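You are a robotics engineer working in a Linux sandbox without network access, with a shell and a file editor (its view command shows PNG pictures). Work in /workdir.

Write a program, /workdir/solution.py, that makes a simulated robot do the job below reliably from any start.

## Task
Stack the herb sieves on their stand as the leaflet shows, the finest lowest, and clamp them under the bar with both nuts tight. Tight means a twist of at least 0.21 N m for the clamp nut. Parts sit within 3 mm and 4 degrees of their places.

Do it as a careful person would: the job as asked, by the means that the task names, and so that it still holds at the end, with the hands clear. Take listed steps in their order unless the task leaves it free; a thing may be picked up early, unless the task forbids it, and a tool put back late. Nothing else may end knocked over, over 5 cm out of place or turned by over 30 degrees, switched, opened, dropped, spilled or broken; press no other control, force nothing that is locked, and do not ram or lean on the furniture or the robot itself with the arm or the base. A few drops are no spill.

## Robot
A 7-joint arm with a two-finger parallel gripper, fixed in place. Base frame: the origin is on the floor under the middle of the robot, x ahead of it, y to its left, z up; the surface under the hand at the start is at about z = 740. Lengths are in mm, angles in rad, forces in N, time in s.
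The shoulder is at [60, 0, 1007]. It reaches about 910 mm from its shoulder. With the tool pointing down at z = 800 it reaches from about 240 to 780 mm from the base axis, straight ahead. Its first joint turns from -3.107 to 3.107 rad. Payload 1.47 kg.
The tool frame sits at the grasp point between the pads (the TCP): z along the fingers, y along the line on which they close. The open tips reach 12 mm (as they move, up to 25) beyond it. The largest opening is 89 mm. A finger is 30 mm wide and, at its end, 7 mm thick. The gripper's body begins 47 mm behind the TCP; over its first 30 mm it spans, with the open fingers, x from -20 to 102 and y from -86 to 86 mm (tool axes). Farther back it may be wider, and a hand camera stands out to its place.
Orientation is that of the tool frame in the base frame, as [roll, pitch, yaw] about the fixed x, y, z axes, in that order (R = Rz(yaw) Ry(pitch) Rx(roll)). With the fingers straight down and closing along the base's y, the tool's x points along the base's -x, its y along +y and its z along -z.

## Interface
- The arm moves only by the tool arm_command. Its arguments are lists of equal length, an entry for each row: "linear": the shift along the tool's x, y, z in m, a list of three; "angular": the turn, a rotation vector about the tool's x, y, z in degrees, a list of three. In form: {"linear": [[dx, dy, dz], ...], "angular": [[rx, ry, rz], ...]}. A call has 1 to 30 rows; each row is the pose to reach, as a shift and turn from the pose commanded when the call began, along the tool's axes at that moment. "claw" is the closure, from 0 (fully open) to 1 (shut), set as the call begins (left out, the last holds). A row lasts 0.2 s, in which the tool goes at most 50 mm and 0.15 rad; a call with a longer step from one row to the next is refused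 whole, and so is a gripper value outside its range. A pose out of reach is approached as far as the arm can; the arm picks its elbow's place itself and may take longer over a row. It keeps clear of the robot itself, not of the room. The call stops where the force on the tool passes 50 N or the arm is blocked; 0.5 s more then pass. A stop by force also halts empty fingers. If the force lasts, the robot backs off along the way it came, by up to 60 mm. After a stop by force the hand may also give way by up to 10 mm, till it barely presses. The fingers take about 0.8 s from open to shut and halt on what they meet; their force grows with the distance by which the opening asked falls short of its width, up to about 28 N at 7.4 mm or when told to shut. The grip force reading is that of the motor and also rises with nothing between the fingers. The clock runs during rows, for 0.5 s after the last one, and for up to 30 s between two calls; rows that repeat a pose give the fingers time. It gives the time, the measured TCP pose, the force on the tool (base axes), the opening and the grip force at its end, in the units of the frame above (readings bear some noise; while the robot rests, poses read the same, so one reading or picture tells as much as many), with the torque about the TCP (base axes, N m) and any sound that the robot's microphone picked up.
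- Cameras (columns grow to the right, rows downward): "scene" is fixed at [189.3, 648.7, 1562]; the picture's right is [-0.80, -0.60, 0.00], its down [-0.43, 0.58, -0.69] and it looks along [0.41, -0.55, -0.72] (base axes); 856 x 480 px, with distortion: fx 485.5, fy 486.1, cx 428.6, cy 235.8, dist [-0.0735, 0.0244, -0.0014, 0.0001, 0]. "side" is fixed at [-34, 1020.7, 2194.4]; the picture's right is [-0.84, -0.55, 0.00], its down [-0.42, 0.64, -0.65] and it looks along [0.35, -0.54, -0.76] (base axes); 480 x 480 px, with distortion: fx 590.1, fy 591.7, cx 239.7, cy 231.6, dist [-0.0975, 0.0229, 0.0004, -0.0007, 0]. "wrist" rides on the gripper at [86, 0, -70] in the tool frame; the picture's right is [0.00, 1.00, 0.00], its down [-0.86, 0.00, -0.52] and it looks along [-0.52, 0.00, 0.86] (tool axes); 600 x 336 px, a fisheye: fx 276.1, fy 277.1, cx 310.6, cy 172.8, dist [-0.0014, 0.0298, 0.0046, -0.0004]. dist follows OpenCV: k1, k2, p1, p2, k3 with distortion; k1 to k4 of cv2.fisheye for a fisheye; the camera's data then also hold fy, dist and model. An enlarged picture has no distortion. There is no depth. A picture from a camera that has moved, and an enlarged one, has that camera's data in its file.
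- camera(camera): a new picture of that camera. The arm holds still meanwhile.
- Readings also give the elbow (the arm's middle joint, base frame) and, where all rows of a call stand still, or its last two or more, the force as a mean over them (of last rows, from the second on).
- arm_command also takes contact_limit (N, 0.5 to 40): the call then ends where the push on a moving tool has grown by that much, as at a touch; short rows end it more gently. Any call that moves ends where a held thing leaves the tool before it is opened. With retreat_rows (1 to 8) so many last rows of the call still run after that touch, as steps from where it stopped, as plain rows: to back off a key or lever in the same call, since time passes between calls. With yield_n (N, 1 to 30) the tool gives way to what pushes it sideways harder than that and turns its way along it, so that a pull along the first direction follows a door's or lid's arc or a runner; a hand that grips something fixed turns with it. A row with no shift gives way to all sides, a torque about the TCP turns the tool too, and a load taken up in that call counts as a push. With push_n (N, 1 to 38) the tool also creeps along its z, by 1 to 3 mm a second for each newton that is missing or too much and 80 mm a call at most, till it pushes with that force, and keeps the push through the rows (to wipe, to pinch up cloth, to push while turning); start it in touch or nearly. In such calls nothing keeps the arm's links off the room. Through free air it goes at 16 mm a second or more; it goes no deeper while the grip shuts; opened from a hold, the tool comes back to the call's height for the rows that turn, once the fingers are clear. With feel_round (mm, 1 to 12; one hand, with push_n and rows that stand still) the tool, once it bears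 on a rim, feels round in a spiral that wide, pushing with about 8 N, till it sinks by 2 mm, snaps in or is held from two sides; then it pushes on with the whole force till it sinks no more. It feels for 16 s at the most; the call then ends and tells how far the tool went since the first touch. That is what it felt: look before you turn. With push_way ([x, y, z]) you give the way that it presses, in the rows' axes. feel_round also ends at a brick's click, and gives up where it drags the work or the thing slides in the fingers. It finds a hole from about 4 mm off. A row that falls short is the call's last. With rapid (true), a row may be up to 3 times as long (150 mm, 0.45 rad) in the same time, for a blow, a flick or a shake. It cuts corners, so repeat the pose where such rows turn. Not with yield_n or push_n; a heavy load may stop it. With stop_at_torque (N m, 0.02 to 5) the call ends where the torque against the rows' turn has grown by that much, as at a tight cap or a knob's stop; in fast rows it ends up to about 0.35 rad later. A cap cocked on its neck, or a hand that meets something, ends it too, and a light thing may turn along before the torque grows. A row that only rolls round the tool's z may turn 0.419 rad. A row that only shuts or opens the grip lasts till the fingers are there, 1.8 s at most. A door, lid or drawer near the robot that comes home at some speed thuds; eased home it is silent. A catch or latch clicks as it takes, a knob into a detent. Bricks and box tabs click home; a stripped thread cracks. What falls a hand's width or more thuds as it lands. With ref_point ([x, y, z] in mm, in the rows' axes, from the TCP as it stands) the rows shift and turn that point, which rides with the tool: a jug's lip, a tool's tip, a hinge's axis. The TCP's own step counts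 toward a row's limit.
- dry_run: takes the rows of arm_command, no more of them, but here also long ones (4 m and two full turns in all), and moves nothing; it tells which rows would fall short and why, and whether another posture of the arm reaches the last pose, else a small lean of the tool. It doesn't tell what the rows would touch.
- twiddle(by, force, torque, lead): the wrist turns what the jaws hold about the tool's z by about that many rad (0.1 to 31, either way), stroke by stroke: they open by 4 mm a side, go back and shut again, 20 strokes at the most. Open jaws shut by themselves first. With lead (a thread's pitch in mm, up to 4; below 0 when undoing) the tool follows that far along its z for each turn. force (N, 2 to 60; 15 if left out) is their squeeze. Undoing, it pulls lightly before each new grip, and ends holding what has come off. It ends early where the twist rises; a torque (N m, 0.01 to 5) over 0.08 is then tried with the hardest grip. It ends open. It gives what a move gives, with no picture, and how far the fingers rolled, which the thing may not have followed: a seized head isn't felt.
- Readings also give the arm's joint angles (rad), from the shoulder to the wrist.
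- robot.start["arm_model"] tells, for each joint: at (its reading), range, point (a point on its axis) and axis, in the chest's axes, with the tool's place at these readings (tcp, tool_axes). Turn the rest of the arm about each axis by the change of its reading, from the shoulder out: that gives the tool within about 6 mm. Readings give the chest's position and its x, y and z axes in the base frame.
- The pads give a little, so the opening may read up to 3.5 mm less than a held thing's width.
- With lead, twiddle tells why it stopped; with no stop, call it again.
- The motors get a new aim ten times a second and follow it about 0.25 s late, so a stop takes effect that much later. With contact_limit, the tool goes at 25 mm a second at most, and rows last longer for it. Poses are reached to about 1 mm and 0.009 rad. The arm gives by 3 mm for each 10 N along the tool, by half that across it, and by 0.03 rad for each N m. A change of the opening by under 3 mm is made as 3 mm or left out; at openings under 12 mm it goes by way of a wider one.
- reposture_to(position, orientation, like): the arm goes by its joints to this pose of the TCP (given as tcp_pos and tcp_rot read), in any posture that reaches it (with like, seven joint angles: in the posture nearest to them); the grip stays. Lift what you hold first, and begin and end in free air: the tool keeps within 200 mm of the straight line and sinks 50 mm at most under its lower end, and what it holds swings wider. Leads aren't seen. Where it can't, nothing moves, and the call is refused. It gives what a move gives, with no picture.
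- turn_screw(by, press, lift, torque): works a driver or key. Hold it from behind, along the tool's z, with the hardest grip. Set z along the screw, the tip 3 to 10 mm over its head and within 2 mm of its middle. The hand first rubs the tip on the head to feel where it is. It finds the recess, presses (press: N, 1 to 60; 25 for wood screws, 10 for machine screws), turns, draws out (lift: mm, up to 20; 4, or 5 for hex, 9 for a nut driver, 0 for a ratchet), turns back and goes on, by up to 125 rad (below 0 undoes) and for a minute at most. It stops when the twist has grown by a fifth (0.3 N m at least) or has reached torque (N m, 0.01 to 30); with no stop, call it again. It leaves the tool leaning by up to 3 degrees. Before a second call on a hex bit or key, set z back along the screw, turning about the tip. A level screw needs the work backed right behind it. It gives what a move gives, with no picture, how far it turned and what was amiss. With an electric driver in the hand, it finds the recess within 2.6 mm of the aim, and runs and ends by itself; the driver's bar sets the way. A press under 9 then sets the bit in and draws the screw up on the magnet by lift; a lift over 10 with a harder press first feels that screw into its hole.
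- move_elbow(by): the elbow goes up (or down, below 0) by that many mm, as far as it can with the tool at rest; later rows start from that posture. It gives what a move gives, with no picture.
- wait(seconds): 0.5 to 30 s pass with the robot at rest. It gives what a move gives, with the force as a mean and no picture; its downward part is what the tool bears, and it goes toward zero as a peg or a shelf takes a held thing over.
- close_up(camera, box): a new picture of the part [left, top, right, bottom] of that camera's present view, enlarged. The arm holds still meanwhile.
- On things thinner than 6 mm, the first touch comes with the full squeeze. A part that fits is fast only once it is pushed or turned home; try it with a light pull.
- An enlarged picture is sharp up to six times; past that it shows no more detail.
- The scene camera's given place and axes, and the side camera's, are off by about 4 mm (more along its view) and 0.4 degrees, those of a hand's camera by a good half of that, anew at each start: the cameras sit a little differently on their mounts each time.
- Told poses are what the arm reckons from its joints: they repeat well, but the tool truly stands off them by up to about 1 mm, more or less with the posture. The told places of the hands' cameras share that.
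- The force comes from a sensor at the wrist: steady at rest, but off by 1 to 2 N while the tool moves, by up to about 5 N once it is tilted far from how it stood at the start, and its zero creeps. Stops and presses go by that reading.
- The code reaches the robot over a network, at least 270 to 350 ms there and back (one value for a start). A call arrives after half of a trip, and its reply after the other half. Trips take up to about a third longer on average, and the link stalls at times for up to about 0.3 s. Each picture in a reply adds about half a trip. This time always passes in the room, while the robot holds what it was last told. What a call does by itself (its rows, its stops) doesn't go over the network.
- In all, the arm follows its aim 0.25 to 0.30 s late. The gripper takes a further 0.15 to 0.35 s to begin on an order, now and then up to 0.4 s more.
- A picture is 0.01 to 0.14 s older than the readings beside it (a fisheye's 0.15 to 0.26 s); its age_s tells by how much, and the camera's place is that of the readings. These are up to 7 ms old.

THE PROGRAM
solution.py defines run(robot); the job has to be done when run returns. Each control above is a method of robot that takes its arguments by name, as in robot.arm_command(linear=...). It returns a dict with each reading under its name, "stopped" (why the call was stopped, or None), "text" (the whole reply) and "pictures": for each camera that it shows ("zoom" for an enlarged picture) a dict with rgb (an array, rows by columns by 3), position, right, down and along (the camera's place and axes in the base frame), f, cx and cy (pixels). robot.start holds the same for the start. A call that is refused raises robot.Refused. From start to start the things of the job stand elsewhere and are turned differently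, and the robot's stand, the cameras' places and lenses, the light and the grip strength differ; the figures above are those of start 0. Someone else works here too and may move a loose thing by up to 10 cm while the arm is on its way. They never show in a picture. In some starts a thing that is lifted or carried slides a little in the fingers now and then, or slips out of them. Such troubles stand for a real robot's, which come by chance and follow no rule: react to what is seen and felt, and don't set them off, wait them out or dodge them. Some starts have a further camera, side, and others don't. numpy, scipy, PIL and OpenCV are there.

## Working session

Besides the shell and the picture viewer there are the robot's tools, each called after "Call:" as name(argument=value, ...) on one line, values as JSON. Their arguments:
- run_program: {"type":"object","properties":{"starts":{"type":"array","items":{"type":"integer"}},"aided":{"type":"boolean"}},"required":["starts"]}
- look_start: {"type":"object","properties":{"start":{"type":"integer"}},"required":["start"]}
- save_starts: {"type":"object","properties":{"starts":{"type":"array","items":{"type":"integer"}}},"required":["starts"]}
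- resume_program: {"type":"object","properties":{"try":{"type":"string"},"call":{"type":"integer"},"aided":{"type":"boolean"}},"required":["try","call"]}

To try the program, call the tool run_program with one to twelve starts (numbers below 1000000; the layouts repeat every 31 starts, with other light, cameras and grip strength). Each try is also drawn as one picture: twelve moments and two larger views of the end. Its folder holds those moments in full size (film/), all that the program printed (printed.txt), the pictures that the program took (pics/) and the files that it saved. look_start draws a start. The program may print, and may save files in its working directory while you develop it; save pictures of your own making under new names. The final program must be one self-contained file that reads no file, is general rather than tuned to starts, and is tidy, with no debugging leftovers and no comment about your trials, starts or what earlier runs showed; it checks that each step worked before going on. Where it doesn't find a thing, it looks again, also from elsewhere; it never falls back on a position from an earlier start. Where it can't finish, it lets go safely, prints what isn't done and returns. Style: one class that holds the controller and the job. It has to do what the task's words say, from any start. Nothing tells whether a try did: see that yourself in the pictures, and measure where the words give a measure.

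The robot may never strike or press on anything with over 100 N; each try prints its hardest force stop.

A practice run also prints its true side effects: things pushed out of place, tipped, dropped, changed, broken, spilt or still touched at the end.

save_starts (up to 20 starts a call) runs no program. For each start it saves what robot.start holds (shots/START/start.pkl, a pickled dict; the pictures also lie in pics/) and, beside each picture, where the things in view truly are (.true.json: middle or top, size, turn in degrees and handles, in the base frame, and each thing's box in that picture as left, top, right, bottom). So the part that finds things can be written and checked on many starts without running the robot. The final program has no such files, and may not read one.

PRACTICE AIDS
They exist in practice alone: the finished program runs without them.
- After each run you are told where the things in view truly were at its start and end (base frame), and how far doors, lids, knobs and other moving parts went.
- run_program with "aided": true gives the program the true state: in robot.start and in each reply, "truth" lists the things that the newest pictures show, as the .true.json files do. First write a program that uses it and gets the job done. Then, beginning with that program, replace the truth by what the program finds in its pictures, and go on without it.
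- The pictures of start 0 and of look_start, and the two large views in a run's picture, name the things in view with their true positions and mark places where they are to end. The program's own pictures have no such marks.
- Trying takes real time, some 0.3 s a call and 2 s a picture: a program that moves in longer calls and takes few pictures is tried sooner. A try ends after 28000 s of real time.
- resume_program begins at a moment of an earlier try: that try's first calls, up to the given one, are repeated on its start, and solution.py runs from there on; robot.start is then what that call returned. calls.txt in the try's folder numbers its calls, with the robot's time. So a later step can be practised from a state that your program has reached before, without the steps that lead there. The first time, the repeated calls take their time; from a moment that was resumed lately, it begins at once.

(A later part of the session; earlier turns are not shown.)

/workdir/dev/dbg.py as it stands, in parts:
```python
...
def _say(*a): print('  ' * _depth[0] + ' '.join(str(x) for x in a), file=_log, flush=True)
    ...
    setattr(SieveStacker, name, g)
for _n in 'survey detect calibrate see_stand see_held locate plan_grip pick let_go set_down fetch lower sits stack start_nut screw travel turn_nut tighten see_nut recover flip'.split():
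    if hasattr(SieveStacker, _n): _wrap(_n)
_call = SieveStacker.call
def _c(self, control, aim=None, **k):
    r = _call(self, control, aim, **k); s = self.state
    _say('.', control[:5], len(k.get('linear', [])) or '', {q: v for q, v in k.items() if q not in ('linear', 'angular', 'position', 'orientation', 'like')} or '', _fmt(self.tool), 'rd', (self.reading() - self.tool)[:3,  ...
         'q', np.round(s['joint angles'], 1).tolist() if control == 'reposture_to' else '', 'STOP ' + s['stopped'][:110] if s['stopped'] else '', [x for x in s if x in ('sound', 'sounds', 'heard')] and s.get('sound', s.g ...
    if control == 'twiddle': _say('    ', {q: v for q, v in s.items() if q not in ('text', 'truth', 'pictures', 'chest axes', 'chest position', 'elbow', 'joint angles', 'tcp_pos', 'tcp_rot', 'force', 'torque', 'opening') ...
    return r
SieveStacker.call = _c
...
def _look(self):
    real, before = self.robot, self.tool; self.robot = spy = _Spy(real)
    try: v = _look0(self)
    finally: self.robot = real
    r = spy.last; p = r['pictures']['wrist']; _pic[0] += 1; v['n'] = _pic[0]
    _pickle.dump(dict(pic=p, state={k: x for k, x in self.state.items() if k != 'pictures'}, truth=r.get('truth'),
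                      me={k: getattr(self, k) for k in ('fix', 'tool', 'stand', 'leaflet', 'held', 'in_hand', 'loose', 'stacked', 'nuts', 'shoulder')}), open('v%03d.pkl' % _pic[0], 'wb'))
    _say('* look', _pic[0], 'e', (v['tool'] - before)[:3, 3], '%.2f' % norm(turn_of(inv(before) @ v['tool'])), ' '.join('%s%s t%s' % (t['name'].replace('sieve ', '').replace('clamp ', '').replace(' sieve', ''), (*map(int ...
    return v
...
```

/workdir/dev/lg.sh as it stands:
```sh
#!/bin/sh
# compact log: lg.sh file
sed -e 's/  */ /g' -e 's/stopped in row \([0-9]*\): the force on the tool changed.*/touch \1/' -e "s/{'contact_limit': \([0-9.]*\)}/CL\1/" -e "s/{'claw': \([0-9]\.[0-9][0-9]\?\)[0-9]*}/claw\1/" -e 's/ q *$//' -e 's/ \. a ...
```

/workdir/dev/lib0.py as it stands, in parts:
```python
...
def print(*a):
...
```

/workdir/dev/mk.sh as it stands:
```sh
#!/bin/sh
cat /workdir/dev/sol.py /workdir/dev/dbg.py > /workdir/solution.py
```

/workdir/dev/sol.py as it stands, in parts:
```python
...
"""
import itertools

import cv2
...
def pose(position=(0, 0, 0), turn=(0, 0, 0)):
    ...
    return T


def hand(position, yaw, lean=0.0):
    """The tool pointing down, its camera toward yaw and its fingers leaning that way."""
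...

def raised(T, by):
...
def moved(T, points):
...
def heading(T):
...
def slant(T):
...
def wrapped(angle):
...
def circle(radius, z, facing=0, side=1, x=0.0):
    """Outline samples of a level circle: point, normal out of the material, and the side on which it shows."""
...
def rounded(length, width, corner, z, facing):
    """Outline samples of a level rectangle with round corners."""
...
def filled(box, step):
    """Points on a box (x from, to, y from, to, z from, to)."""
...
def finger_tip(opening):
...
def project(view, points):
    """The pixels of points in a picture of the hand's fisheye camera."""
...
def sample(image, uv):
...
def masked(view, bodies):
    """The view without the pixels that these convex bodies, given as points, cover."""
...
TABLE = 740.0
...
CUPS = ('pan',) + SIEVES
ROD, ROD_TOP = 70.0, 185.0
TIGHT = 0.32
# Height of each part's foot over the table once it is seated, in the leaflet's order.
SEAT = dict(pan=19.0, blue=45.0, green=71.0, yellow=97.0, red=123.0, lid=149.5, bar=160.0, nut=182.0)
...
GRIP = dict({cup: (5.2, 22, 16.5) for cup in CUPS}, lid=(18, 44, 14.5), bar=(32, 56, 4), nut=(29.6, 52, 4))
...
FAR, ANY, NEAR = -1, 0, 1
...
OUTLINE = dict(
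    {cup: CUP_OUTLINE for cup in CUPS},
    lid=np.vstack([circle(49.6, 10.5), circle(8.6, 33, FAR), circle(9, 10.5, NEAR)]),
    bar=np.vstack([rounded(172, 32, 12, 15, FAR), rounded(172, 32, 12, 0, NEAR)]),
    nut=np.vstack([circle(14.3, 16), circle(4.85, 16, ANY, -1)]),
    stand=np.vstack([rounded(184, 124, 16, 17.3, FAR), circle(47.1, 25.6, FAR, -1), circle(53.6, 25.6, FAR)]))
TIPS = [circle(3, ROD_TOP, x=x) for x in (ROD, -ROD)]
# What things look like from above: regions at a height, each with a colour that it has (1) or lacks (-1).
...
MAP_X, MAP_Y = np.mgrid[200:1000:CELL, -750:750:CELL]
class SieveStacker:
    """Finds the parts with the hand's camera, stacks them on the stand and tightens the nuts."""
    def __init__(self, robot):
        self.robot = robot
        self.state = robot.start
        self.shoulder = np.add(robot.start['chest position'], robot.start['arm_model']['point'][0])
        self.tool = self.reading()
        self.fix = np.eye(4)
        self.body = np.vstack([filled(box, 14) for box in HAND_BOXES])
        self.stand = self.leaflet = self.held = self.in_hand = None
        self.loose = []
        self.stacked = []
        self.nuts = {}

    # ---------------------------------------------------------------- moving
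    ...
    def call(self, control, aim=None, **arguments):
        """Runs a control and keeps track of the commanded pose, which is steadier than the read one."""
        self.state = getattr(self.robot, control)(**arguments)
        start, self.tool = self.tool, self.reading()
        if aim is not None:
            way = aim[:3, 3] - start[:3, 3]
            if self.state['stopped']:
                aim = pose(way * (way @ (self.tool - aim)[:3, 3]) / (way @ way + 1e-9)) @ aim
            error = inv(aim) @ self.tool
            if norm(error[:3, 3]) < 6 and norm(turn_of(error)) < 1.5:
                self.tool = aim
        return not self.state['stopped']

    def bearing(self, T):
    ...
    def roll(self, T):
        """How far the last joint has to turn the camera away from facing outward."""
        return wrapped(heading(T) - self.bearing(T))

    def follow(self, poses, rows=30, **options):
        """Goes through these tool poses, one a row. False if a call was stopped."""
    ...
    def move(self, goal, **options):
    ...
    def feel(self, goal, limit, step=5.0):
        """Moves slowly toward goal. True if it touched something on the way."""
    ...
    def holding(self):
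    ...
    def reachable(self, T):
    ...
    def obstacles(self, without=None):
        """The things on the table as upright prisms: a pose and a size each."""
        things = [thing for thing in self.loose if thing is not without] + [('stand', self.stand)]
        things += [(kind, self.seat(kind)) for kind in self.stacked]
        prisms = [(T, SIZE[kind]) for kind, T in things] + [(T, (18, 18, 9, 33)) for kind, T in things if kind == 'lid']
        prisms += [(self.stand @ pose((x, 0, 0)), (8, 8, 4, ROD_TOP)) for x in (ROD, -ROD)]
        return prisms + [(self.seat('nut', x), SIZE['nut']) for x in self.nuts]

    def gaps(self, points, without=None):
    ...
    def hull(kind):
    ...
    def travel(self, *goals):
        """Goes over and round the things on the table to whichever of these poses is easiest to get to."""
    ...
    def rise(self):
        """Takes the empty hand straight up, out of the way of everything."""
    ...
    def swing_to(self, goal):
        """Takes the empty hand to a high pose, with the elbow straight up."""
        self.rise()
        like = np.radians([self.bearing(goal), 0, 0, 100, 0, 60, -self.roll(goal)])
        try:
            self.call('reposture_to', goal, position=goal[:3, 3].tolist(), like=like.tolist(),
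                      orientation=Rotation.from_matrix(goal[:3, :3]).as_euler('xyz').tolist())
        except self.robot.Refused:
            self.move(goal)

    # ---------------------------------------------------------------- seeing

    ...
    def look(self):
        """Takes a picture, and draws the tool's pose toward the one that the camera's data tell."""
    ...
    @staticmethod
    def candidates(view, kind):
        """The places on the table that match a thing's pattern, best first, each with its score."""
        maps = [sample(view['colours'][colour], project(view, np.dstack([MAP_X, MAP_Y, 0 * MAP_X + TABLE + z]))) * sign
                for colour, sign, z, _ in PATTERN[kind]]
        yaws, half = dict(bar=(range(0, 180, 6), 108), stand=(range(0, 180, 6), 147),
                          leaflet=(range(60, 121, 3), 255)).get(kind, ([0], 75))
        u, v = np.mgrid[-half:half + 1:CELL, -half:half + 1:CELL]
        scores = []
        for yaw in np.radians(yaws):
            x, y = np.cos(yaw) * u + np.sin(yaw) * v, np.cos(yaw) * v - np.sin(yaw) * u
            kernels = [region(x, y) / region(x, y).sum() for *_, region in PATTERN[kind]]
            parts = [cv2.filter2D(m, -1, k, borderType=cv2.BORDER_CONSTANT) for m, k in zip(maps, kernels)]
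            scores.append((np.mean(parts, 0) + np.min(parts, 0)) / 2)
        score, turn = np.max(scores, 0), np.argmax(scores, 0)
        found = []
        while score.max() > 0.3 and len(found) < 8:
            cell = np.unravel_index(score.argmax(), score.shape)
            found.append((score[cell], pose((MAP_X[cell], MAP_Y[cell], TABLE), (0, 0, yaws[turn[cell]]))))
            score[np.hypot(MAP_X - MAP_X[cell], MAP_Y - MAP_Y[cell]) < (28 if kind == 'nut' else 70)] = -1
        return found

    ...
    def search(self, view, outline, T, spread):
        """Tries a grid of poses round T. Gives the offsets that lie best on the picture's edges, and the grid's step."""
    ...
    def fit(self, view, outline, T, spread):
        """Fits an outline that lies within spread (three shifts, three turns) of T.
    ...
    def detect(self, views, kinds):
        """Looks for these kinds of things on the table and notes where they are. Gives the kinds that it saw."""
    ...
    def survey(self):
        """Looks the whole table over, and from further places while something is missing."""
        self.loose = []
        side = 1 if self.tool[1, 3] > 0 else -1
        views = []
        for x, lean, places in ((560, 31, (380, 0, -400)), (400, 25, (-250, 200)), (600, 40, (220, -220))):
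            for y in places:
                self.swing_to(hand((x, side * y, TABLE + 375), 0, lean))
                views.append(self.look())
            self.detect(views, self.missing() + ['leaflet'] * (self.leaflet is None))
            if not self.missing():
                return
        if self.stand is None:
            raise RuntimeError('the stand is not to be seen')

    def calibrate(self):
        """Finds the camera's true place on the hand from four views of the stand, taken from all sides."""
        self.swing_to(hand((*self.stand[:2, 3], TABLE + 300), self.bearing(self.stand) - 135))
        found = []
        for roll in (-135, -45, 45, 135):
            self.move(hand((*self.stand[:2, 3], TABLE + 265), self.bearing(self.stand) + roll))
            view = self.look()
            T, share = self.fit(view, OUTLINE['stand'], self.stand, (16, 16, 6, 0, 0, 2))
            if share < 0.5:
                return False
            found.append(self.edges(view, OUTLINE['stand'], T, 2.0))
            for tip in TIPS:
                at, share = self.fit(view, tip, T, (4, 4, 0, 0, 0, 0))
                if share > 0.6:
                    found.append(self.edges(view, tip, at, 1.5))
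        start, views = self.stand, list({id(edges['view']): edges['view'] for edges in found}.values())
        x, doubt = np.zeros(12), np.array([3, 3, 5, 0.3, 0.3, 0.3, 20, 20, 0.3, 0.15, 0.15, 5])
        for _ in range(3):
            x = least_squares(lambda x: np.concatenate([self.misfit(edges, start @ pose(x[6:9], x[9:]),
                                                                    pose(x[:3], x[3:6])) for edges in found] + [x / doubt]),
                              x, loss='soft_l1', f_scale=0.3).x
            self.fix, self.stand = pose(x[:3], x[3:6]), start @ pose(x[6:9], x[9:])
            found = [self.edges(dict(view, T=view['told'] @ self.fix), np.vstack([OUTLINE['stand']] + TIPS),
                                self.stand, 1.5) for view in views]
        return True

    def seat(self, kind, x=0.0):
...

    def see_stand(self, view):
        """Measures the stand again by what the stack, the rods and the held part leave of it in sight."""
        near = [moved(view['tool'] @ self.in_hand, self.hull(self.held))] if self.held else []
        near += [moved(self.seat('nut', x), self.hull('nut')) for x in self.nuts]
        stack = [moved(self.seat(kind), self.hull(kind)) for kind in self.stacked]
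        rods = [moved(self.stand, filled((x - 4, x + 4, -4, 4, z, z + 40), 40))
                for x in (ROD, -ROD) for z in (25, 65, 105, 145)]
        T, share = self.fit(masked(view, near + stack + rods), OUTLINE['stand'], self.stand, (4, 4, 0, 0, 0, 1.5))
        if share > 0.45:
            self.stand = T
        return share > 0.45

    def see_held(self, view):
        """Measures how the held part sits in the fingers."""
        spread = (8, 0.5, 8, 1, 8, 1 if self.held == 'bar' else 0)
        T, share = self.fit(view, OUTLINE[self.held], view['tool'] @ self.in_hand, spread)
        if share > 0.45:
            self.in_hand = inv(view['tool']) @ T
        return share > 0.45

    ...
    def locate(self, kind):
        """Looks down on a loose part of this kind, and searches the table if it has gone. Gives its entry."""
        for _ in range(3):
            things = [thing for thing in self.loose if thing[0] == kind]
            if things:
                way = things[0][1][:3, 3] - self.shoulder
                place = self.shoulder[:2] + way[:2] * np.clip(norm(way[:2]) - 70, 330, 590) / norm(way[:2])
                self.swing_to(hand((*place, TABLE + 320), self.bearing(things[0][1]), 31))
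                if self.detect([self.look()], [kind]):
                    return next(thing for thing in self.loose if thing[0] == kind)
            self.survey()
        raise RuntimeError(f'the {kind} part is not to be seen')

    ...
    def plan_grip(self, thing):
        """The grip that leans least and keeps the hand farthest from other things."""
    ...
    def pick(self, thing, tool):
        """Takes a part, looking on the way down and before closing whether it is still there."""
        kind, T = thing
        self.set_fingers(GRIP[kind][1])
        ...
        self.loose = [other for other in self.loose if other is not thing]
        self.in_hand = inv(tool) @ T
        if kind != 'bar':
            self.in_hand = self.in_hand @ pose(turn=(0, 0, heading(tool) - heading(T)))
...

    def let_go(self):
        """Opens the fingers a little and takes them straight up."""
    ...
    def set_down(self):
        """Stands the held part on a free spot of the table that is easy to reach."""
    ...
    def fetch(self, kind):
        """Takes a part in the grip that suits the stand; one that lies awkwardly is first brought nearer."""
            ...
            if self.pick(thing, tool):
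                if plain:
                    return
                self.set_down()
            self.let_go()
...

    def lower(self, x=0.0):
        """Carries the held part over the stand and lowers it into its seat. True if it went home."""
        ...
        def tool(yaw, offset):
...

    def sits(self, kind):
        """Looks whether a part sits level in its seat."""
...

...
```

View /tmp/tips.png

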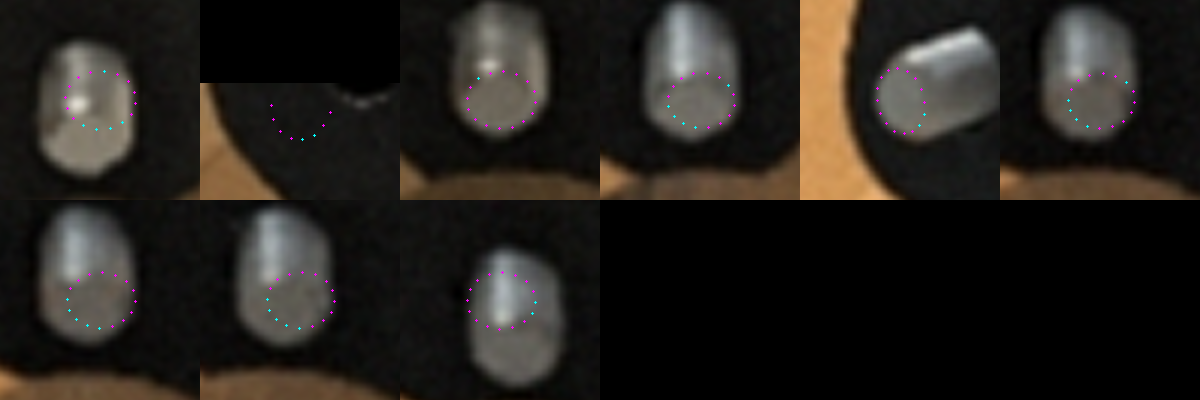

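```bash
cd /workdir; cp dev/sol.py dev/sol_v1.py; python3 - <<'EOF'
s=open('dev/sol.py').read()
def rep(a,b,n=1):
    global s
    assert s.count(a)==n,(s.count(a),a)
    s=s.replace(a,b)
rep("""ROD, ROD_TOP = 70.0, 185.0
TIGHT = 0.32
""","""ROD, ROD_TOP, BAR_TOP, PITCH = 70.0, 185.0, 174.6, 1.25
# The twist (N m) asked in each round of tightening; the last ones are for a grip that slips sooner.
TWISTS = (0.32,) * 5 + (0.28, 0.28, 0.25, 0.25)
""")
rep("""    stand=np.vstack([rounded(184, 124, 16, 17.3, FAR), circle(47.1, 25.6, FAR, -1), circle(53.6, 25.6, FAR)]))""",
"""    stand=np.vstack([rounded(184, 124, 16, 17.3, FAR), circle(47.1, 25.6, FAR, -1), circle(53.6, 25.6, FAR)]))
STAND_FOOT = rounded(184, 124, 16, 2, NEAR)""")
rep("""        self.loose = []
        self.stacked = []
        self.nuts = {}
""","""        self.stand_lost = self.clamped = False
        self.loose = []
        self.stacked = []
        self.nuts = {}
""")
rep("""        self.state = getattr(self.robot, control)(**arguments)
        start,""","""        try:
            self.state = getattr(self.robot, control)(**arguments)
        except self.robot.Refused:
            return False
        start,""")
rep("""        return wrapped(heading(T) - self.bearing(T))
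""","""        middle = -np.degrees(self.state['joint angles'][6]) / 8
        return middle + wrapped(heading(T) - self.bearing(T) - middle)
""")
rep("""        prisms += [(self.stand @ pose((x, 0, 0)), (8, 8, 4, ROD_TOP)) for x in (ROD, -ROD)]
""","""        prisms += [(self.stand @ pose((x, 0, 0)), (8, 8, 4, ROD_TOP)) for x in (ROD, -ROD)]
        prisms += [(self.stand, (360, 330, 150, ROD_TOP))] * self.stand_lost
""")
rep("""        try:
            self.call('reposture_to', goal, position=goal[:3, 3].tolist(), like=like.tolist(),
                      orientation=Rotation.from_matrix(goal[:3, :3]).as_euler('xyz').tolist())
        except self.robot.Refused:
            self.move(goal)
""","""        if not self.call('reposture_to', goal, position=goal[:3, 3].tolist(), like=like.tolist(),
                         orientation=Rotation.from_matrix(goal[:3, :3]).as_euler('xyz').tolist()):
            self.move(goal)

    def look_down(self, T, height):
        \"\"\"A picture from above a place.\"\"\"
        way = (T[:3, 3] - self.shoulder)[:2]
        place = self.shoulder[:2] + way * np.clip(norm(way) - 70, 330, 590) / norm(way)
        self.swing_to(hand((*place, TABLE + height), self.bearing(T), 31))
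        return self.look()
""")
rep("""    def candidates(view, kind):
        \"\"\"The places on the table that match a thing's pattern, best first, each with its score.\"\"\"
        maps = [sample(view['colours'][colour], project(view, np.dstack([MAP_X, MAP_Y, 0 * MAP_X + TABLE + z]))) * sign
""","""    def candidates(view, kind, floor=TABLE):
        \"\"\"The places at a height that match a thing's pattern, best first, each with its score.\"\"\"
        maps = [sample(view['colours'][colour], project(view, np.dstack([MAP_X, MAP_Y, 0 * MAP_X + floor + z]))) * sign
""")
rep("pose((MAP_X[cell], MAP_Y[cell], TABLE), (0, 0","pose((MAP_X[cell], MAP_Y[cell], floor), (0, 0")
rep("""        if self.stand is None:
            raise RuntimeError('the stand is not to be seen')

    def calibrate""","""
    def calibrate""")
a=s.index("    def see_stand(self, view):"); b=s.index("    def see_held")
s=s[:a]+'''    def fit_stand(self, view, T, spread):
        """Fits the stand by what the stack, the rods and the nuts leave of it in sight."""
        bodies = [moved(T @ pose((0, 0, SEAT[kind])), self.hull(kind)) for kind in self.stacked]
        bodies += [moved(T @ pose((x, 0, z)), self.hull('nut')) for x, z in self.nuts.items()]
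        bodies += [moved(T, filled((x - 4, x + 4, -4, 4, z, z + 40), 40)) for x in (ROD, -ROD) for z in range(25, 180, 40)]
        return self.fit(masked(view, bodies), np.vstack([OUTLINE['stand'], STAND_FOOT]), T, spread)

    def see_stand(self, view):
        """Measures the stand again. True if it, or else the top of the stack, is where it was."""
        if self.held:
            view = masked(view, [moved(view['tool'] @ self.in_hand, self.hull(self.held))])
        T, share = self.fit_stand(view, self.stand, (4, 4, 0, 0, 0, 1.5))
        if share > 0.6:
            self.stand = T
        for top in self.stacked[-1:] if share < 0.45 else []:
            share = self.fit(view, OUTLINE[top], self.seat(top), (2, 2, 0, 0, 0, top == 'bar'))[1]
        self.stand_lost = share < 0.45
        return not self.stand_lost

    def find_stand(self):
        """Finds the stand again after it has been moved, by its own looks or by the top of the stack."""
        top = self.stacked[-1] if self.stacked else 'stand'
        for aside in (0, 120, -120):
            view = self.look_down(pose((0, aside, 0)) @ self.stand, 375)
            for _, T in self.candidates(view, top, TABLE + SEAT.get(top, 0))[:3]:
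                T = self.fit(view, OUTLINE[top], T, (10, 10, 0, 0, 0, 5 * (top in ('bar', 'stand'))))[0]
                fits = [self.fit_stand(view, pose((*T[:2, 3], TABLE), (0, 0, heading(self.stand) + yaw)), (3, 3, 0, 0, 0, 8))
                        for yaw in range(-60, 61, 15)]
                T, share = max(fits, key=lambda fit: fit[1])
                if share > 0.6:
                    self.stand, self.stand_lost = T, False
                    return
        raise RuntimeError('the stand is not to be seen')

'''+s[b:]
rep("""                way = things[0][1][:3, 3] - self.shoulder
                place = self.shoulder[:2] + way[:2] * np.clip(norm(way[:2]) - 70, 330, 590) / norm(way[:2])
                self.swing_to(hand((*place, TABLE + 320), self.bearing(things[0][1]), 31))
                if self.detect([self.look()], [kind]):
                    return next(thing for thing in self.loose if thing[0] == kind)
""","""                if self.detect([self.look_down(things[0][1], 320)], [kind]):
                    return next(thing for thing in self.loose if thing[0] == kind)
""")
rep("""            things = [thing for thing in self.loose if thing[0] == kind]
            if things:
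                if self.detect([self.look_down(things[0][1], 320)], [kind]):
                    return next(thing for thing in self.loose if thing[0] == kind)
""","""            places = [T for other, T in self.loose if other == kind]
            if places and self.detect([self.look_down(places[0], 320)], [kind]):
                return next(thing for thing in self.loose if thing[0] == kind)
""")
rep("self.in_hand = inv(tool) @ T\n","self.in_hand = inv(self.tool) @ T\n")
rep("""                if plain:
                    return
""","""                if plain:
                    return True
""")
a=s.index("    def sits(self, kind):")
s=s[:a]+'''    def inspect(self, kind):
        """Looks for a part on the stand with the empty hand. Gives its pose, or None."""
        for _ in range(2):
            if self.stand_lost:
                self.find_stand()
            place = (*self.stand[:2, 3], TABLE + max(SEAT[kind] + 110, 170))
            kept = hand(place, heading(self.tool))
            self.travel(kept if self.reachable(kept) else hand(place, self.bearing(self.stand)))
            view = self.look()
            for spread in ((2, 2, 6, 5, 5, 0), (14, 14, 10, 12, 12, 4 * (kind == 'bar'))):
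                T, share = self.fit(view, OUTLINE[kind], self.seat(kind), spread)
                if share > 0.55 and T[2, 3] > self.seat(kind)[2, 3] - 5:
                    self.see_stand(masked(view, [moved(T, self.hull(kind))]))
                    self.stand_lost = False
                    return T
            if self.see_stand(view):
                break
        return None

    def stack(self, kind):
        """Puts a part in its seat; one that comes to lie askew on the stand is taken up and seated again."""
        found = None
        for _ in range(6):
            if self.fetch(kind) if found is None else self.pick((kind, found), self.plan_grip((kind, found))[0]):
                if not self.lower() and self.holding():
                    self.set_down()
            self.let_go()
            found = self.inspect(kind)
            if found is not None:
                error = inv(self.seat(kind)) @ found
                if norm(error[:2, 3]) < 3 and abs(error[2, 3]) < 3.5 and slant(error) < 3:
                    self.stacked.append(kind)
                    return
        raise RuntimeError(f'the {kind} part does not sit in its place')

    def start_nut(self, x):
        """Puts a nut on a rod and turns it until its thread holds against a light pull."""
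        for _ in range(5):
            self.fetch('nut')
            if self.lower(x):
                nut, turns = self.tool @ self.in_hand, -np.linspace(0, 300, 39)[1:]
                self.follow([nut @ pose((0, 0, PITCH * a / 360), (0, 0, a)) @ inv(self.in_hand) for a in turns], rows=19)
                if self.feel(raised(self.tool, 5), 4, 1.0) and self.holding():
                    self.nuts[x] = SEAT['nut'] + PITCH * turns[-1] / 360
                    self.let_go()
                    return
            if self.holding():
                self.set_down()
            self.let_go()
            if self.stand_lost:
                self.find_stand()
        raise RuntimeError('a nut does not take on its thread')

    def see_nut(self, x):
        """Goes above a nut on its rod and measures how far it stands off the bar."""
        for _ in range(2):
            nut = self.stand @ pose((x, 0, self.nuts[x]))
            self.travel(raised(hand(nut[:3, 3], self.bearing(nut)), 62))
            view = self.look()
            if self.see_stand(view):
                T, share = self.fit(view, OUTLINE['nut'], self.stand @ pose((x, 0, self.nuts[x])), (1, 1, 6, 0, 0, 0))
                if share > 0.5:
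                    return T[2, 3] - TABLE - BAR_TOP
            self.find_stand()
        raise RuntimeError('a nut is not to be seen on its rod')

    def screw(self, x, turns, twist):
        """Turns a nut on by so many turns at most. True if it stood up to the twist and hardly went farther."""
        self.see_nut(x)
        nut = self.stand @ pose((x, 0, self.nuts[x]))
        if self.feel(raised(hand(nut[:3, 3], self.bearing(nut)), GRIP['nut'][2] + finger_tip(GRIP['nut'][0])), 5):
            raise RuntimeError('the fingers do not get round a nut')
        self.call('twiddle', by=2 * np.pi * turns, lead=PITCH, torque=twist)
        rolled, reason = self.state.get('fingers rolled', 0) / (2 * np.pi), self.state['stopped'] or ''
        self.nuts[x] = max(BAR_TOP, self.nuts[x] - PITCH * rolled)
        self.move(raised(self.tool, 33))
        return 'torque asked' in reason and rolled < 0.1

    def clamp(self):
        """Runs both nuts down nearly to the bar, then tightens them in turn until neither gives any more."""
        for x in self.nuts:
            self.screw(x, min(4.9, (self.nuts[x] - BAR_TOP - 0.6) / PITCH), TWISTS[0])
        firm = 0
        for twist, x in itertools.product(TWISTS, self.nuts):
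            firm = firm + 1 if self.screw(x, 1, twist) else 0
            if firm == 2:
                break
        else:
            raise RuntimeError('the nuts do not come tight')
        if max(self.see_nut(x) for x in self.nuts) > 3:
            raise RuntimeError('a nut is stuck above the bar')
        self.clamped = True

    # ---------------------------------------------------------------- the job

    def work(self):
        for _ in range(3):
            self.stand = None
            self.survey()
            if self.stand is not None and self.calibrate():
                break
        else:
            raise RuntimeError('the stand is not to be seen')
        for kind in CUPS + ('lid', 'bar'):
            self.stack(kind)
        for x in (ROD, -ROD):
            self.start_nut(x)
        self.clamp()

    def run(self):
        try:
            self.work()
        except RuntimeError as problem:
            left = [f'seat the {kind} part' for kind in SEAT if kind != 'nut' and kind not in self.stacked]
            print(f'Stopped: {problem}. Not done:', ', '.join(left + ['tighten both nuts']))
            if self.holding():
                with contextlib.suppress(RuntimeError):
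                    self.set_down()
                self.feel(raised(self.tool, TABLE - self.tool[2, 3]), 3)
            self.let_go()
        self.rise()


def run(robot):
    SieveStacker(robot).run()
'''
s=s.replace("import itertools\n","import contextlib\nimport itertools\n")
s=s.replace("        self.stand_lost = self.clamped = False\n","        self.stand_lost = False\n").replace("        self.clamped = True\n","")
open('dev/sol.py','w').write(s)
d=open('dev/dbg.py').read()
d=d.replace("turn_nut tighten see_nut recover flip","see_nut inspect find_stand clamp drag")
d=d.replace("[x for x in s if x in ('sound', 'sounds', 'heard')] and s.get('sound', s.get('sounds', s.get('heard'))) or '')","{x: v for x, v in s.items() if x not in _KNOWN} or '')")
d=d.replace("""    if control == 'twiddle': _say('    ', {q: v for q, v in s.items() if q not in ('text', 'truth', 'pictures', 'chest axes', 'chest position', 'elbow', 'joint angles', 'tcp_pos', 'tcp_rot', 'force', 'torque', 'opening')})
""","")
d=d.replace("_call = SieveStacker.call\n","_call = SieveStacker.call\n_KNOWN = ('text', 'truth', 'pictures', 'chest axes', 'chest position', 'elbow', 'joint angles', 'tcp_pos', 'tcp_rot', 'force', 'torque', 'opening', 'stopped', 'time', 'mean force', 'finger_force')\n")
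d=d.replace("    r = _call(self, control, aim, **k); s = self.state\n","    old = self.state; r = _call(self, control, aim, **k); s = self.state\n    if s is old: _say('REFUSED', control)\n")
d=d.replace("'nuts', 'shoulder')","'nuts', 'shoulder', 'stand_lost')")
open('dev/dbg.py','w').write(d)
EOF
dev/mk.sh; python3 -m pyflakes dev/sol.py 2>&1 | head; python3 -c "import sys; sys.path.insert(0,'dev'); import sol"
```

```text
python3.13: No module named pyflakes
```

```bash
cd /workdir; python3 - <<'EOF'
s=open('dev/sol.py').read()
a="""                with contextlib.suppress(RuntimeError):
                    self.set_down()
                self.feel(raised(self.tool, TABLE - self.tool[2, 3]), 3)
"""
b="""                try:
                    self.set_down()
                except RuntimeError:
                    self.feel(raised(self.tool, TABLE - self.tool[2, 3]), 3)
"""
assert a in s
s=s.replace(a,b).replace("import contextlib\n","")
open('dev/sol.py','w').write(s)
EOF
dev/mk.sh
```

```text
(no output)
```

Call:
run_program(starts=[1,3], aided=true)

```text
start 1: the program ran to its end; ended at 71 s after 35 calls; force stops 0; side effects: none; picture: runs/016_start1/film.png
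truly, at the start (base frame, mm): sieve stand middle [512.0, -66.0, 832.0], turned 4.0 degrees; catch pan middle [514.0, -506.0, 756.0], turned -174.0 degrees; blue sieve middle [524.0, 147.0, 756.0], turned -42.0 degrees; green sieve middle [448.0, -295.0, 756.0], turned -159.0 degrees; yellow sieve middle [694.0, -247.0, 756.0], turned -92.0 degrees; red sieve middle [659.0, -386.0, 756.0], turned -163.0 degrees; sieve lid middle [699.0, 389.0, 756.0], turned 167.0 degrees; clamp bar middle [686.0, 26.0, 747.0], turned -72.0 degrees; clamp nut middle [419.0, 243.0, 748.0], turned -102.0 degrees; clamp nut middle [678.0, 242.0, 748.0], turned 120.0 degrees
truly, at the end (base frame, mm): sieve stand middle [512.0, -66.0, 832.0], turned 4.0 degrees; catch pan middle [512.0, -65.0, 775.0], turned -123.0 degrees; blue sieve middle [524.0, 147.0, 756.0], turned -42.0 degrees; green sieve middle [448.0, -295.0, 756.0], turned -159.0 degrees; yellow sieve middle [694.0, -247.0, 756.0], turned -92.0 degrees; red sieve middle [659.0, -386.0, 756.0], turned -163.0 degrees; sieve lid middle [699.0, 389.0, 756.0], turned 167.0 degrees; clamp bar middle [686.0, 26.0, 747.0], turned -72.0 degrees; clamp nut middle [419.0, 243.0, 748.0], turned -102.0 degrees; clamp nut middle [678.0, 242.0, 748.0], turned 120.0 degrees; leaflet middle [879.0, 8.0, 873.0], turned -88.0 degrees
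EXC                   ~~~~~~~~~~~~~~^^^^^^^^^
  File "solution.py", line 263, in obstacles
    prisms += [(self.stand, (360, 330, 150, ROD_TOP))] * self.stand_lost
              ~~~~~~~~~~~~~~~~~~~~~~~~~~~~~~~~~~~~~~~~~^~~~~~~~~~~~~~~~~
TypeError: can't multiply sequence by non-int of type 'numpy.bool'

start 3: the program ran to its end; ended at 72 s after 38 calls; force stops 0; side effects: none; picture: runs/016_start3/film.png
truly, at the start (base frame, mm): sieve stand middle [501.0, -9.0, 832.0], turned -128.0 degrees; catch pan middle [387.0, -363.0, 756.0], turned 124.0 degrees; blue sieve middle [484.0, 207.0, 756.0], turned -93.0 degrees; green sieve middle [540.0, -257.0, 756.0], turned -81.0 degrees; yellow sieve middle [690.0, -221.0, 756.0], turned -104.0 degrees; red sieve middle [729.0, -375.0, 756.0], turned -54.0 degrees; sieve lid middle [639.0, 436.0, 756.0], turned -74.0 degrees; clamp bar middle [696.0, 9.0, 747.0], turned -85.0 degrees; clamp nut middle [627.0, 249.0, 748.0], turned 3.0 degrees; clamp nut middle [378.0, 468.0, 748.0], turned 28.0 degrees
truly, at the end (base frame, mm): sieve stand middle [501.0, -9.0, 832.0], turned -128.0 degrees; catch pan middle [501.0, -9.0, 775.0], turned 44.0 degrees; blue sieve middle [484.0, 207.0, 756.0], turned -93.0 degrees; green sieve middle [540.0, -257.0, 756.0], turned -81.0 degrees; yellow sieve middle [690.0, -221.0, 756.0], turned -104.0 degrees; red sieve middle [729.0, -375.0, 756.0], turned -54.0 degrees; sieve lid middle [639.0, 436.0, 756.0], turned -74.0 degrees; clamp bar middle [696.0, 9.0, 747.0], turned -85.0 degrees; clamp nut middle [627.0, 249.0, 748.0], turned 3.0 degrees; clamp nut middle [378.0, 468.0, 748.0], turned 28.0 degrees; leaflet middle [878.0, -7.0, 873.0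], turned -93.0 degrees
EXC                   ~~~~~~~~~~~~~~^^^^^^^^^
  File "solution.py", line 263, in obstacles
    prisms += [(self.stand, (360, 330, 150, ROD_TOP))] * self.stand_lost
              ~~~~~~~~~~~~~~~~~~~~~~~~~~~~~~~~~~~~~~~~~^~~~~~~~~~~~~~~~~
TypeError: can't multiply sequence by non-int of type 'numpy.bool'
```

```bash
cd /workdir; python3 - <<'EOF'
s=open('dev/sol.py').read()
a="""        prisms += [(self.stand, (360, 330, 150, ROD_TOP))] * self.stand_lost
"""
b="""        if self.stand_lost:
            prisms.append((self.stand, (360, 330, 150, ROD_TOP)))
"""
assert a in s
s=s.replace(a,b)
s=s.replace("(2, 2, 0, 0, 0, top == 'bar')","(2, 2, 0, 0, 0, 2 * (top == 'bar'))")
open('dev/sol.py','w').write(s)
EOF
dev/mk.sh; dev/lg.sh runs/016_start1/log.txt | tail -32 | head -16 | cut -c1-220
```

```text
 File "solution.py", line 785, in stack
 found = self.inspect(kind)
 File "solution.py", line 902, in g
 try: r = f(self, *a, **k)
 ~^^^^^^^^^^^^^^^
 File "solution.py", line 765, in inspect
 self.travel(kept if self.reachable(kept) else hand(place, self.bearing(self.stand)))
 ~~~~~~~~~~~^^^^^^^^^^^^^^^^^^^^^^^^^^^^^^^^^^^^^^^^^^^^^^^^^^^^^^^^^^^^^^^^^^^^^^^^^
 File "solution.py", line 902, in g
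 try: r = f(self, *a, **k)
 ~^^^^^^^^^^^^^^^
 File "solution.py", line 315, in travel
 legs = [self.crossing(a, b) for a, b in zip(stops, stops[1:])]
 ~~~~~~~~~~~~~^^^^^^
 File "solution.py", line 298, in crossing
 if self.passable(start, goal):
```

Call:
run_program(starts=[1,3], aided=true)

```text
start 1: the program ran to its end; ended at 914 s after 323 calls; force stops 0; side effects: none; picture: runs/017_start1/film.png
truly, at the start (base frame, mm): sieve stand middle [512.0, -66.0, 832.0], turned 4.0 degrees; catch pan middle [514.0, -506.0, 756.0], turned -174.0 degrees; blue sieve middle [524.0, 147.0, 756.0], turned -42.0 degrees; green sieve middle [448.0, -295.0, 756.0], turned -159.0 degrees; yellow sieve middle [694.0, -247.0, 756.0], turned -92.0 degrees; red sieve middle [659.0, -386.0, 756.0], turned -163.0 degrees; sieve lid middle [699.0, 389.0, 756.0], turned 167.0 degrees; clamp bar middle [686.0, 26.0, 747.0], turned -72.0 degrees; clamp nut middle [419.0, 243.0, 748.0], turned -102.0 degrees; clamp nut middle [678.0, 242.0, 748.0], turned 120.0 degrees
truly, at the end (base frame, mm): sieve stand middle [512.0, -66.0, 832.0], turned 4.0 degrees; catch pan middle [512.0, -66.0, 775.0], turned -123.0 degrees; blue sieve middle [512.0, -66.0, 801.0], turned -60.0 degrees; green sieve middle [513.0, -66.0, 827.0], turned -118.0 degrees; yellow sieve middle [513.0, -66.0, 853.0], turned -96.0 degrees; red sieve middle [512.0, -65.0, 879.0], turned -125.0 degrees; sieve lid middle [512.0, -65.0, 906.0], turned 140.0 degrees; clamp bar middle [512.0, -66.0, 907.0], turned 4.0 degrees; clamp nut middle [442.0, -71.0, 923.0], turned -33.0 degrees; clamp nut middle [582.0, -61.0, 923.0], turned 164.0 degrees

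start 3: the program ran to its end; ended at 853 s after 323 calls; force stops 0; side effects: none; picture: runs/017_start3/film.png
truly, at the start (base frame, mm): sieve stand middle [501.0, -9.0, 832.0], turned -128.0 degrees; catch pan middle [387.0, -363.0, 756.0], turned 124.0 degrees; blue sieve middle [484.0, 207.0, 756.0], turned -93.0 degrees; green sieve middle [540.0, -257.0, 756.0], turned -81.0 degrees; yellow sieve middle [690.0, -221.0, 756.0], turned -104.0 degrees; red sieve middle [729.0, -375.0, 756.0], turned -54.0 degrees; sieve lid middle [639.0, 436.0, 756.0], turned -74.0 degrees; clamp bar middle [696.0, 9.0, 747.0], turned -85.0 degrees; clamp nut middle [627.0, 249.0, 748.0], turned 3.0 degrees; clamp nut middle [378.0, 468.0, 748.0], turned 28.0 degrees
truly, at the end (base frame, mm): sieve stand middle [501.0, -8.0, 832.0], turned -128.0 degrees; catch pan middle [501.0, -8.0, 775.0], turned -136.0 degrees; blue sieve middle [501.0, -8.0, 801.0], turned -66.0 degrees; green sieve middle [500.0, -8.0, 827.0], turned -1.0 degrees; yellow sieve middle [500.0, -8.0, 853.0], turned -32.0 degrees; red sieve middle [500.0, -8.0, 879.0], turned -149.0 degrees; sieve lid middle [501.0, -8.0, 906.0], turned -59.0 degrees; clamp bar middle [500.0, -8.0, 907.0], turned 52.0 degrees; clamp nut middle [544.0, 47.0, 923.0], turned 61.0 degrees; clamp nut middle [457.0, -64.0, 923.0], turned 80.0 degrees
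```

```bash
cd /workdir; cat > dev/sm.py <<'EOF'
import sys,re
for f in sys.argv[1:]:
    L=open(f+'/log.txt').read().split('\n'); print('==',f)
    out=[];cur=''; mins={}
    for i,l in enumerate(L):
        s=' '.join(l.split())
        m=re.match(r'> (stack|start_nut|clamp) \((\S*)\) t=(\d+)',s)
        if m: out.append('\n %s@%s:'%(m[2] or m[1],m[3]))
        if s.startswith('< calibrate'): out.append(s[2:])
        if s.startswith('> survey') and len(out)>0: out.append('SURVEY')
        if s.startswith('> set_down'): out.append('setdown')
        if s.startswith('> find_stand'): out.append('FINDSTAND')
        if re.match(r'< (pick|lower|see_held|see_stand|travel) False',s): out.append(s.split()[1].upper()+'-FAIL(L%d)'%(i+1))
        if s.startswith('< inspect None'): out.append('INSPECT-NONE(L%d)'%(i+1))
        if s.startswith('< see_held True'):
            v=[float(x) for x in re.findall(r'-?\d+\.\d*',s)]; p=re.search(r'd \[(.*?)\] \[(.*?)\] q (\S+)',L[i-1]); d=[float(x) for x in (p[1]+' '+p[2]).split()]
            out.append('h%s'%p[3][1:]+('(SLID %s %s L%d)'%(' '.join(p[1].split()),' '.join(p[2].split()),i+1) if max(map(abs,d))>2.2 else ''))
        if s.startswith('~ fit') and not L[i+1].strip().startswith('< see_held'): out.append(s.split()[-1][1:] if s.split()[-1]!='1.00' else '1')
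        if 'STOP' in s and 'force on the tool changed' not in s and 'twidd' not in s: out.append('STOP[%s]L%d'%(s.split('STOP')[1][:90],i+1))
        elif re.search(r"\{'(?!contact_limit|claw|by|seconds|fingers r)",s) : out.append('X[%s]L%d'%(s[s.rindex('{'):][:100],i+1))
        if s.startswith('. twidd'):
            out.append('tw%s'%re.search(r"'fingers rolled': ([-\d.]+)",s)[1][:4]+('T' if 'torque asked' in s else '['+s.split('STOP')[1].split('{')[0]+']' if 'STOP' in s else ''))
        if s.startswith('< see_nut'): out.append('n'+s.split()[2])
        if 'REFUSED' in s or 'Error' in s: out.append(s[:100])
        if s.startswith('cpu'): out.append(s[:8])
    print(' '.join(out))
EOF
python3 dev/sm.py runs/017_start1 runs/017_start3; ls -l --time-style=full-iso runs/017_start*/v001.pkl runs/017_start*/log.txt | cut -c30-; dev/lg.sh runs/017_start1/log.txt | awk '/> clamp/{f=1} f' | grep -e '> screw' -e '> see_nut' | tr '\n' ' '
```

```text
== runs/017_start1
.96 .77 .83 .93 .70 .99 .90 .88 .92 .91 .87 .96 calibrate True fix [-0.8 2.1 -0.6] [-0.14, 0.18, 0.12] stand <513.7 -64.4 740.0 y3.8 s0.2> 
 pan@36: .85 .81 h.77 .88 .82 .97 
 blue@74: REFUSED reposture_to .77 .79 h.76(SLID -1. 0.5 -3.9 0.3 -0.2 -0. L130) .90 .79 .91 
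 green@106: .72 .67 h.76 .94 .75 .93 
 yellow@138: .86 .81 h.87 .95 .90 .91 
 red@169: .08 PICK-FAIL(L285) .72 .71 STOP[ stopped in row 4: the held thing left the tool; the commanded pose is now the measured on]L316 TRAVEL-FAIL(L317) LOWER-FAIL(L318) .36 .64 .98 INSPECT-NONE(L333) SURVEY .80 .77 h.79 .96 .80 .90 
 lid@254: .87 .80 setdown .81 .77 h.81 .90 .93 .89 
 bar@319: .94 .88 h.96(SLID 0.6 -0.1 -4.9 0.3 -0.4 -0.1 L530) .88 .91 .90 
 70.00@355: .93 .96 h.86 .56 
 -70.00@395: .94 .96 h.84(SLID -0.9 0.1 -4.3 -0.3 0.4 -0. L635) .99 
 clamp@437: .98 .89 n6.91 tw18.3 .09 .74 .94 n6.62 tw18.5 .99 .94 n3.28 tw6.28 .05 .75 .93 n2.47 tw6.28 .97 .94 n1.75 tw6.28 .08 .76 .94 n1.56 tw6.28 .98 .93 n1.19 tw2.84T .07 .77 .95 n0.82 tw5.93T .98 .93 n0.72 tw1.37T .05 .74 .95 n-0.09 tw1.04T .98 .92 n0.74 tw0.01T .06 .77 .94 n-0.32 tw0.01T .98 .93 n0.39 .07 .73 .95 n-0.13 cpu 21.2
== runs/017_start3
.95 .78 .95 .84 .71 .97 .87 .67 .80 .89 .88 .71 calibrate True fix [-1. -0.5 -2.1] [-0.16, 0.11, 0.02] stand <499.5 -10.0 740.0 y51.7 s0.1> 
 pan@42: .74 .67 STOP[ stopped in row 2: the held thing left the tool; the commanded pose is now the measured on]L64 PICK-FAIL(L65) SURVEY .77 .66 h.80(SLID -0.3 -0.4 -4.2 0.4 -0.1 -0. L113) .87 .80 .95 
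 blue@107: .75 .72 h.72 .91 .66 .92 
 green@140: .75 .74 h.72 .90 .68 .95 
 yellow@172: .81 .73 h.77 .90 .78 .89 
 red@204: .63 .81 setdown .71 .72 h.73 .96 .72 .90 
 lid@264: .84 .78 setdown .67 .77 h.83 .90 .92 .88 
 bar@327: .89 .77 h.97 .90 .95 .89 
 70.00@365: .90 .92 h.90 .97 
 -70.00@409: .89 .91 h.84 .94 
 clamp@452: .97 .86 n6.97 tw18.3 .78 .92 n6.66 tw18.5 .97 .88 n3.28 tw6.28 .77 .91 n2.99 tw6.28 .97 .88 n2.12 tw6.28 .78 .89 n1.71 tw6.28 .97 .88 n1.37 tw2.65T .80 .92 n0.74 tw2.82T .97 .92 n0.69 tw0.34T .78 .90 n-0.19 tw0.27T .97 .89 n0.43 .79 .91 n0.12 cpu 22.6
73 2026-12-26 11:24:43.329623339 +0000 runs/017_start1/log.txt
81 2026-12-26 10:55:25.196715611 +0000 runs/017_start1/v001.pkl
81 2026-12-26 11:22:40.113618142 +0000 runs/017_start3/log.txt
85 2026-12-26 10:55:27.327787665 +0000 runs/017_start3/v001.pkl
 > screw (70.00 4.61 0.32) t=437  > screw (-70.00 4.61 0.32) t=510  > screw (70.00 1 0.32) t=583  > screw (-70.00 1 0.32) t=622  > screw (70.00 1 0.32) t=656  > screw (-70.00 1 0.32) t=691  > screw (70.00 1 0.32) t=727  > screw (-70.00 1 0.32) t=758  > screw (70.00 1 0.32) t=806  > screw (-70.00 1 0.32) t=837  > screw (70.00 1 0.32) t=868  > screw (-70.00 1 0.32) t=887 
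```

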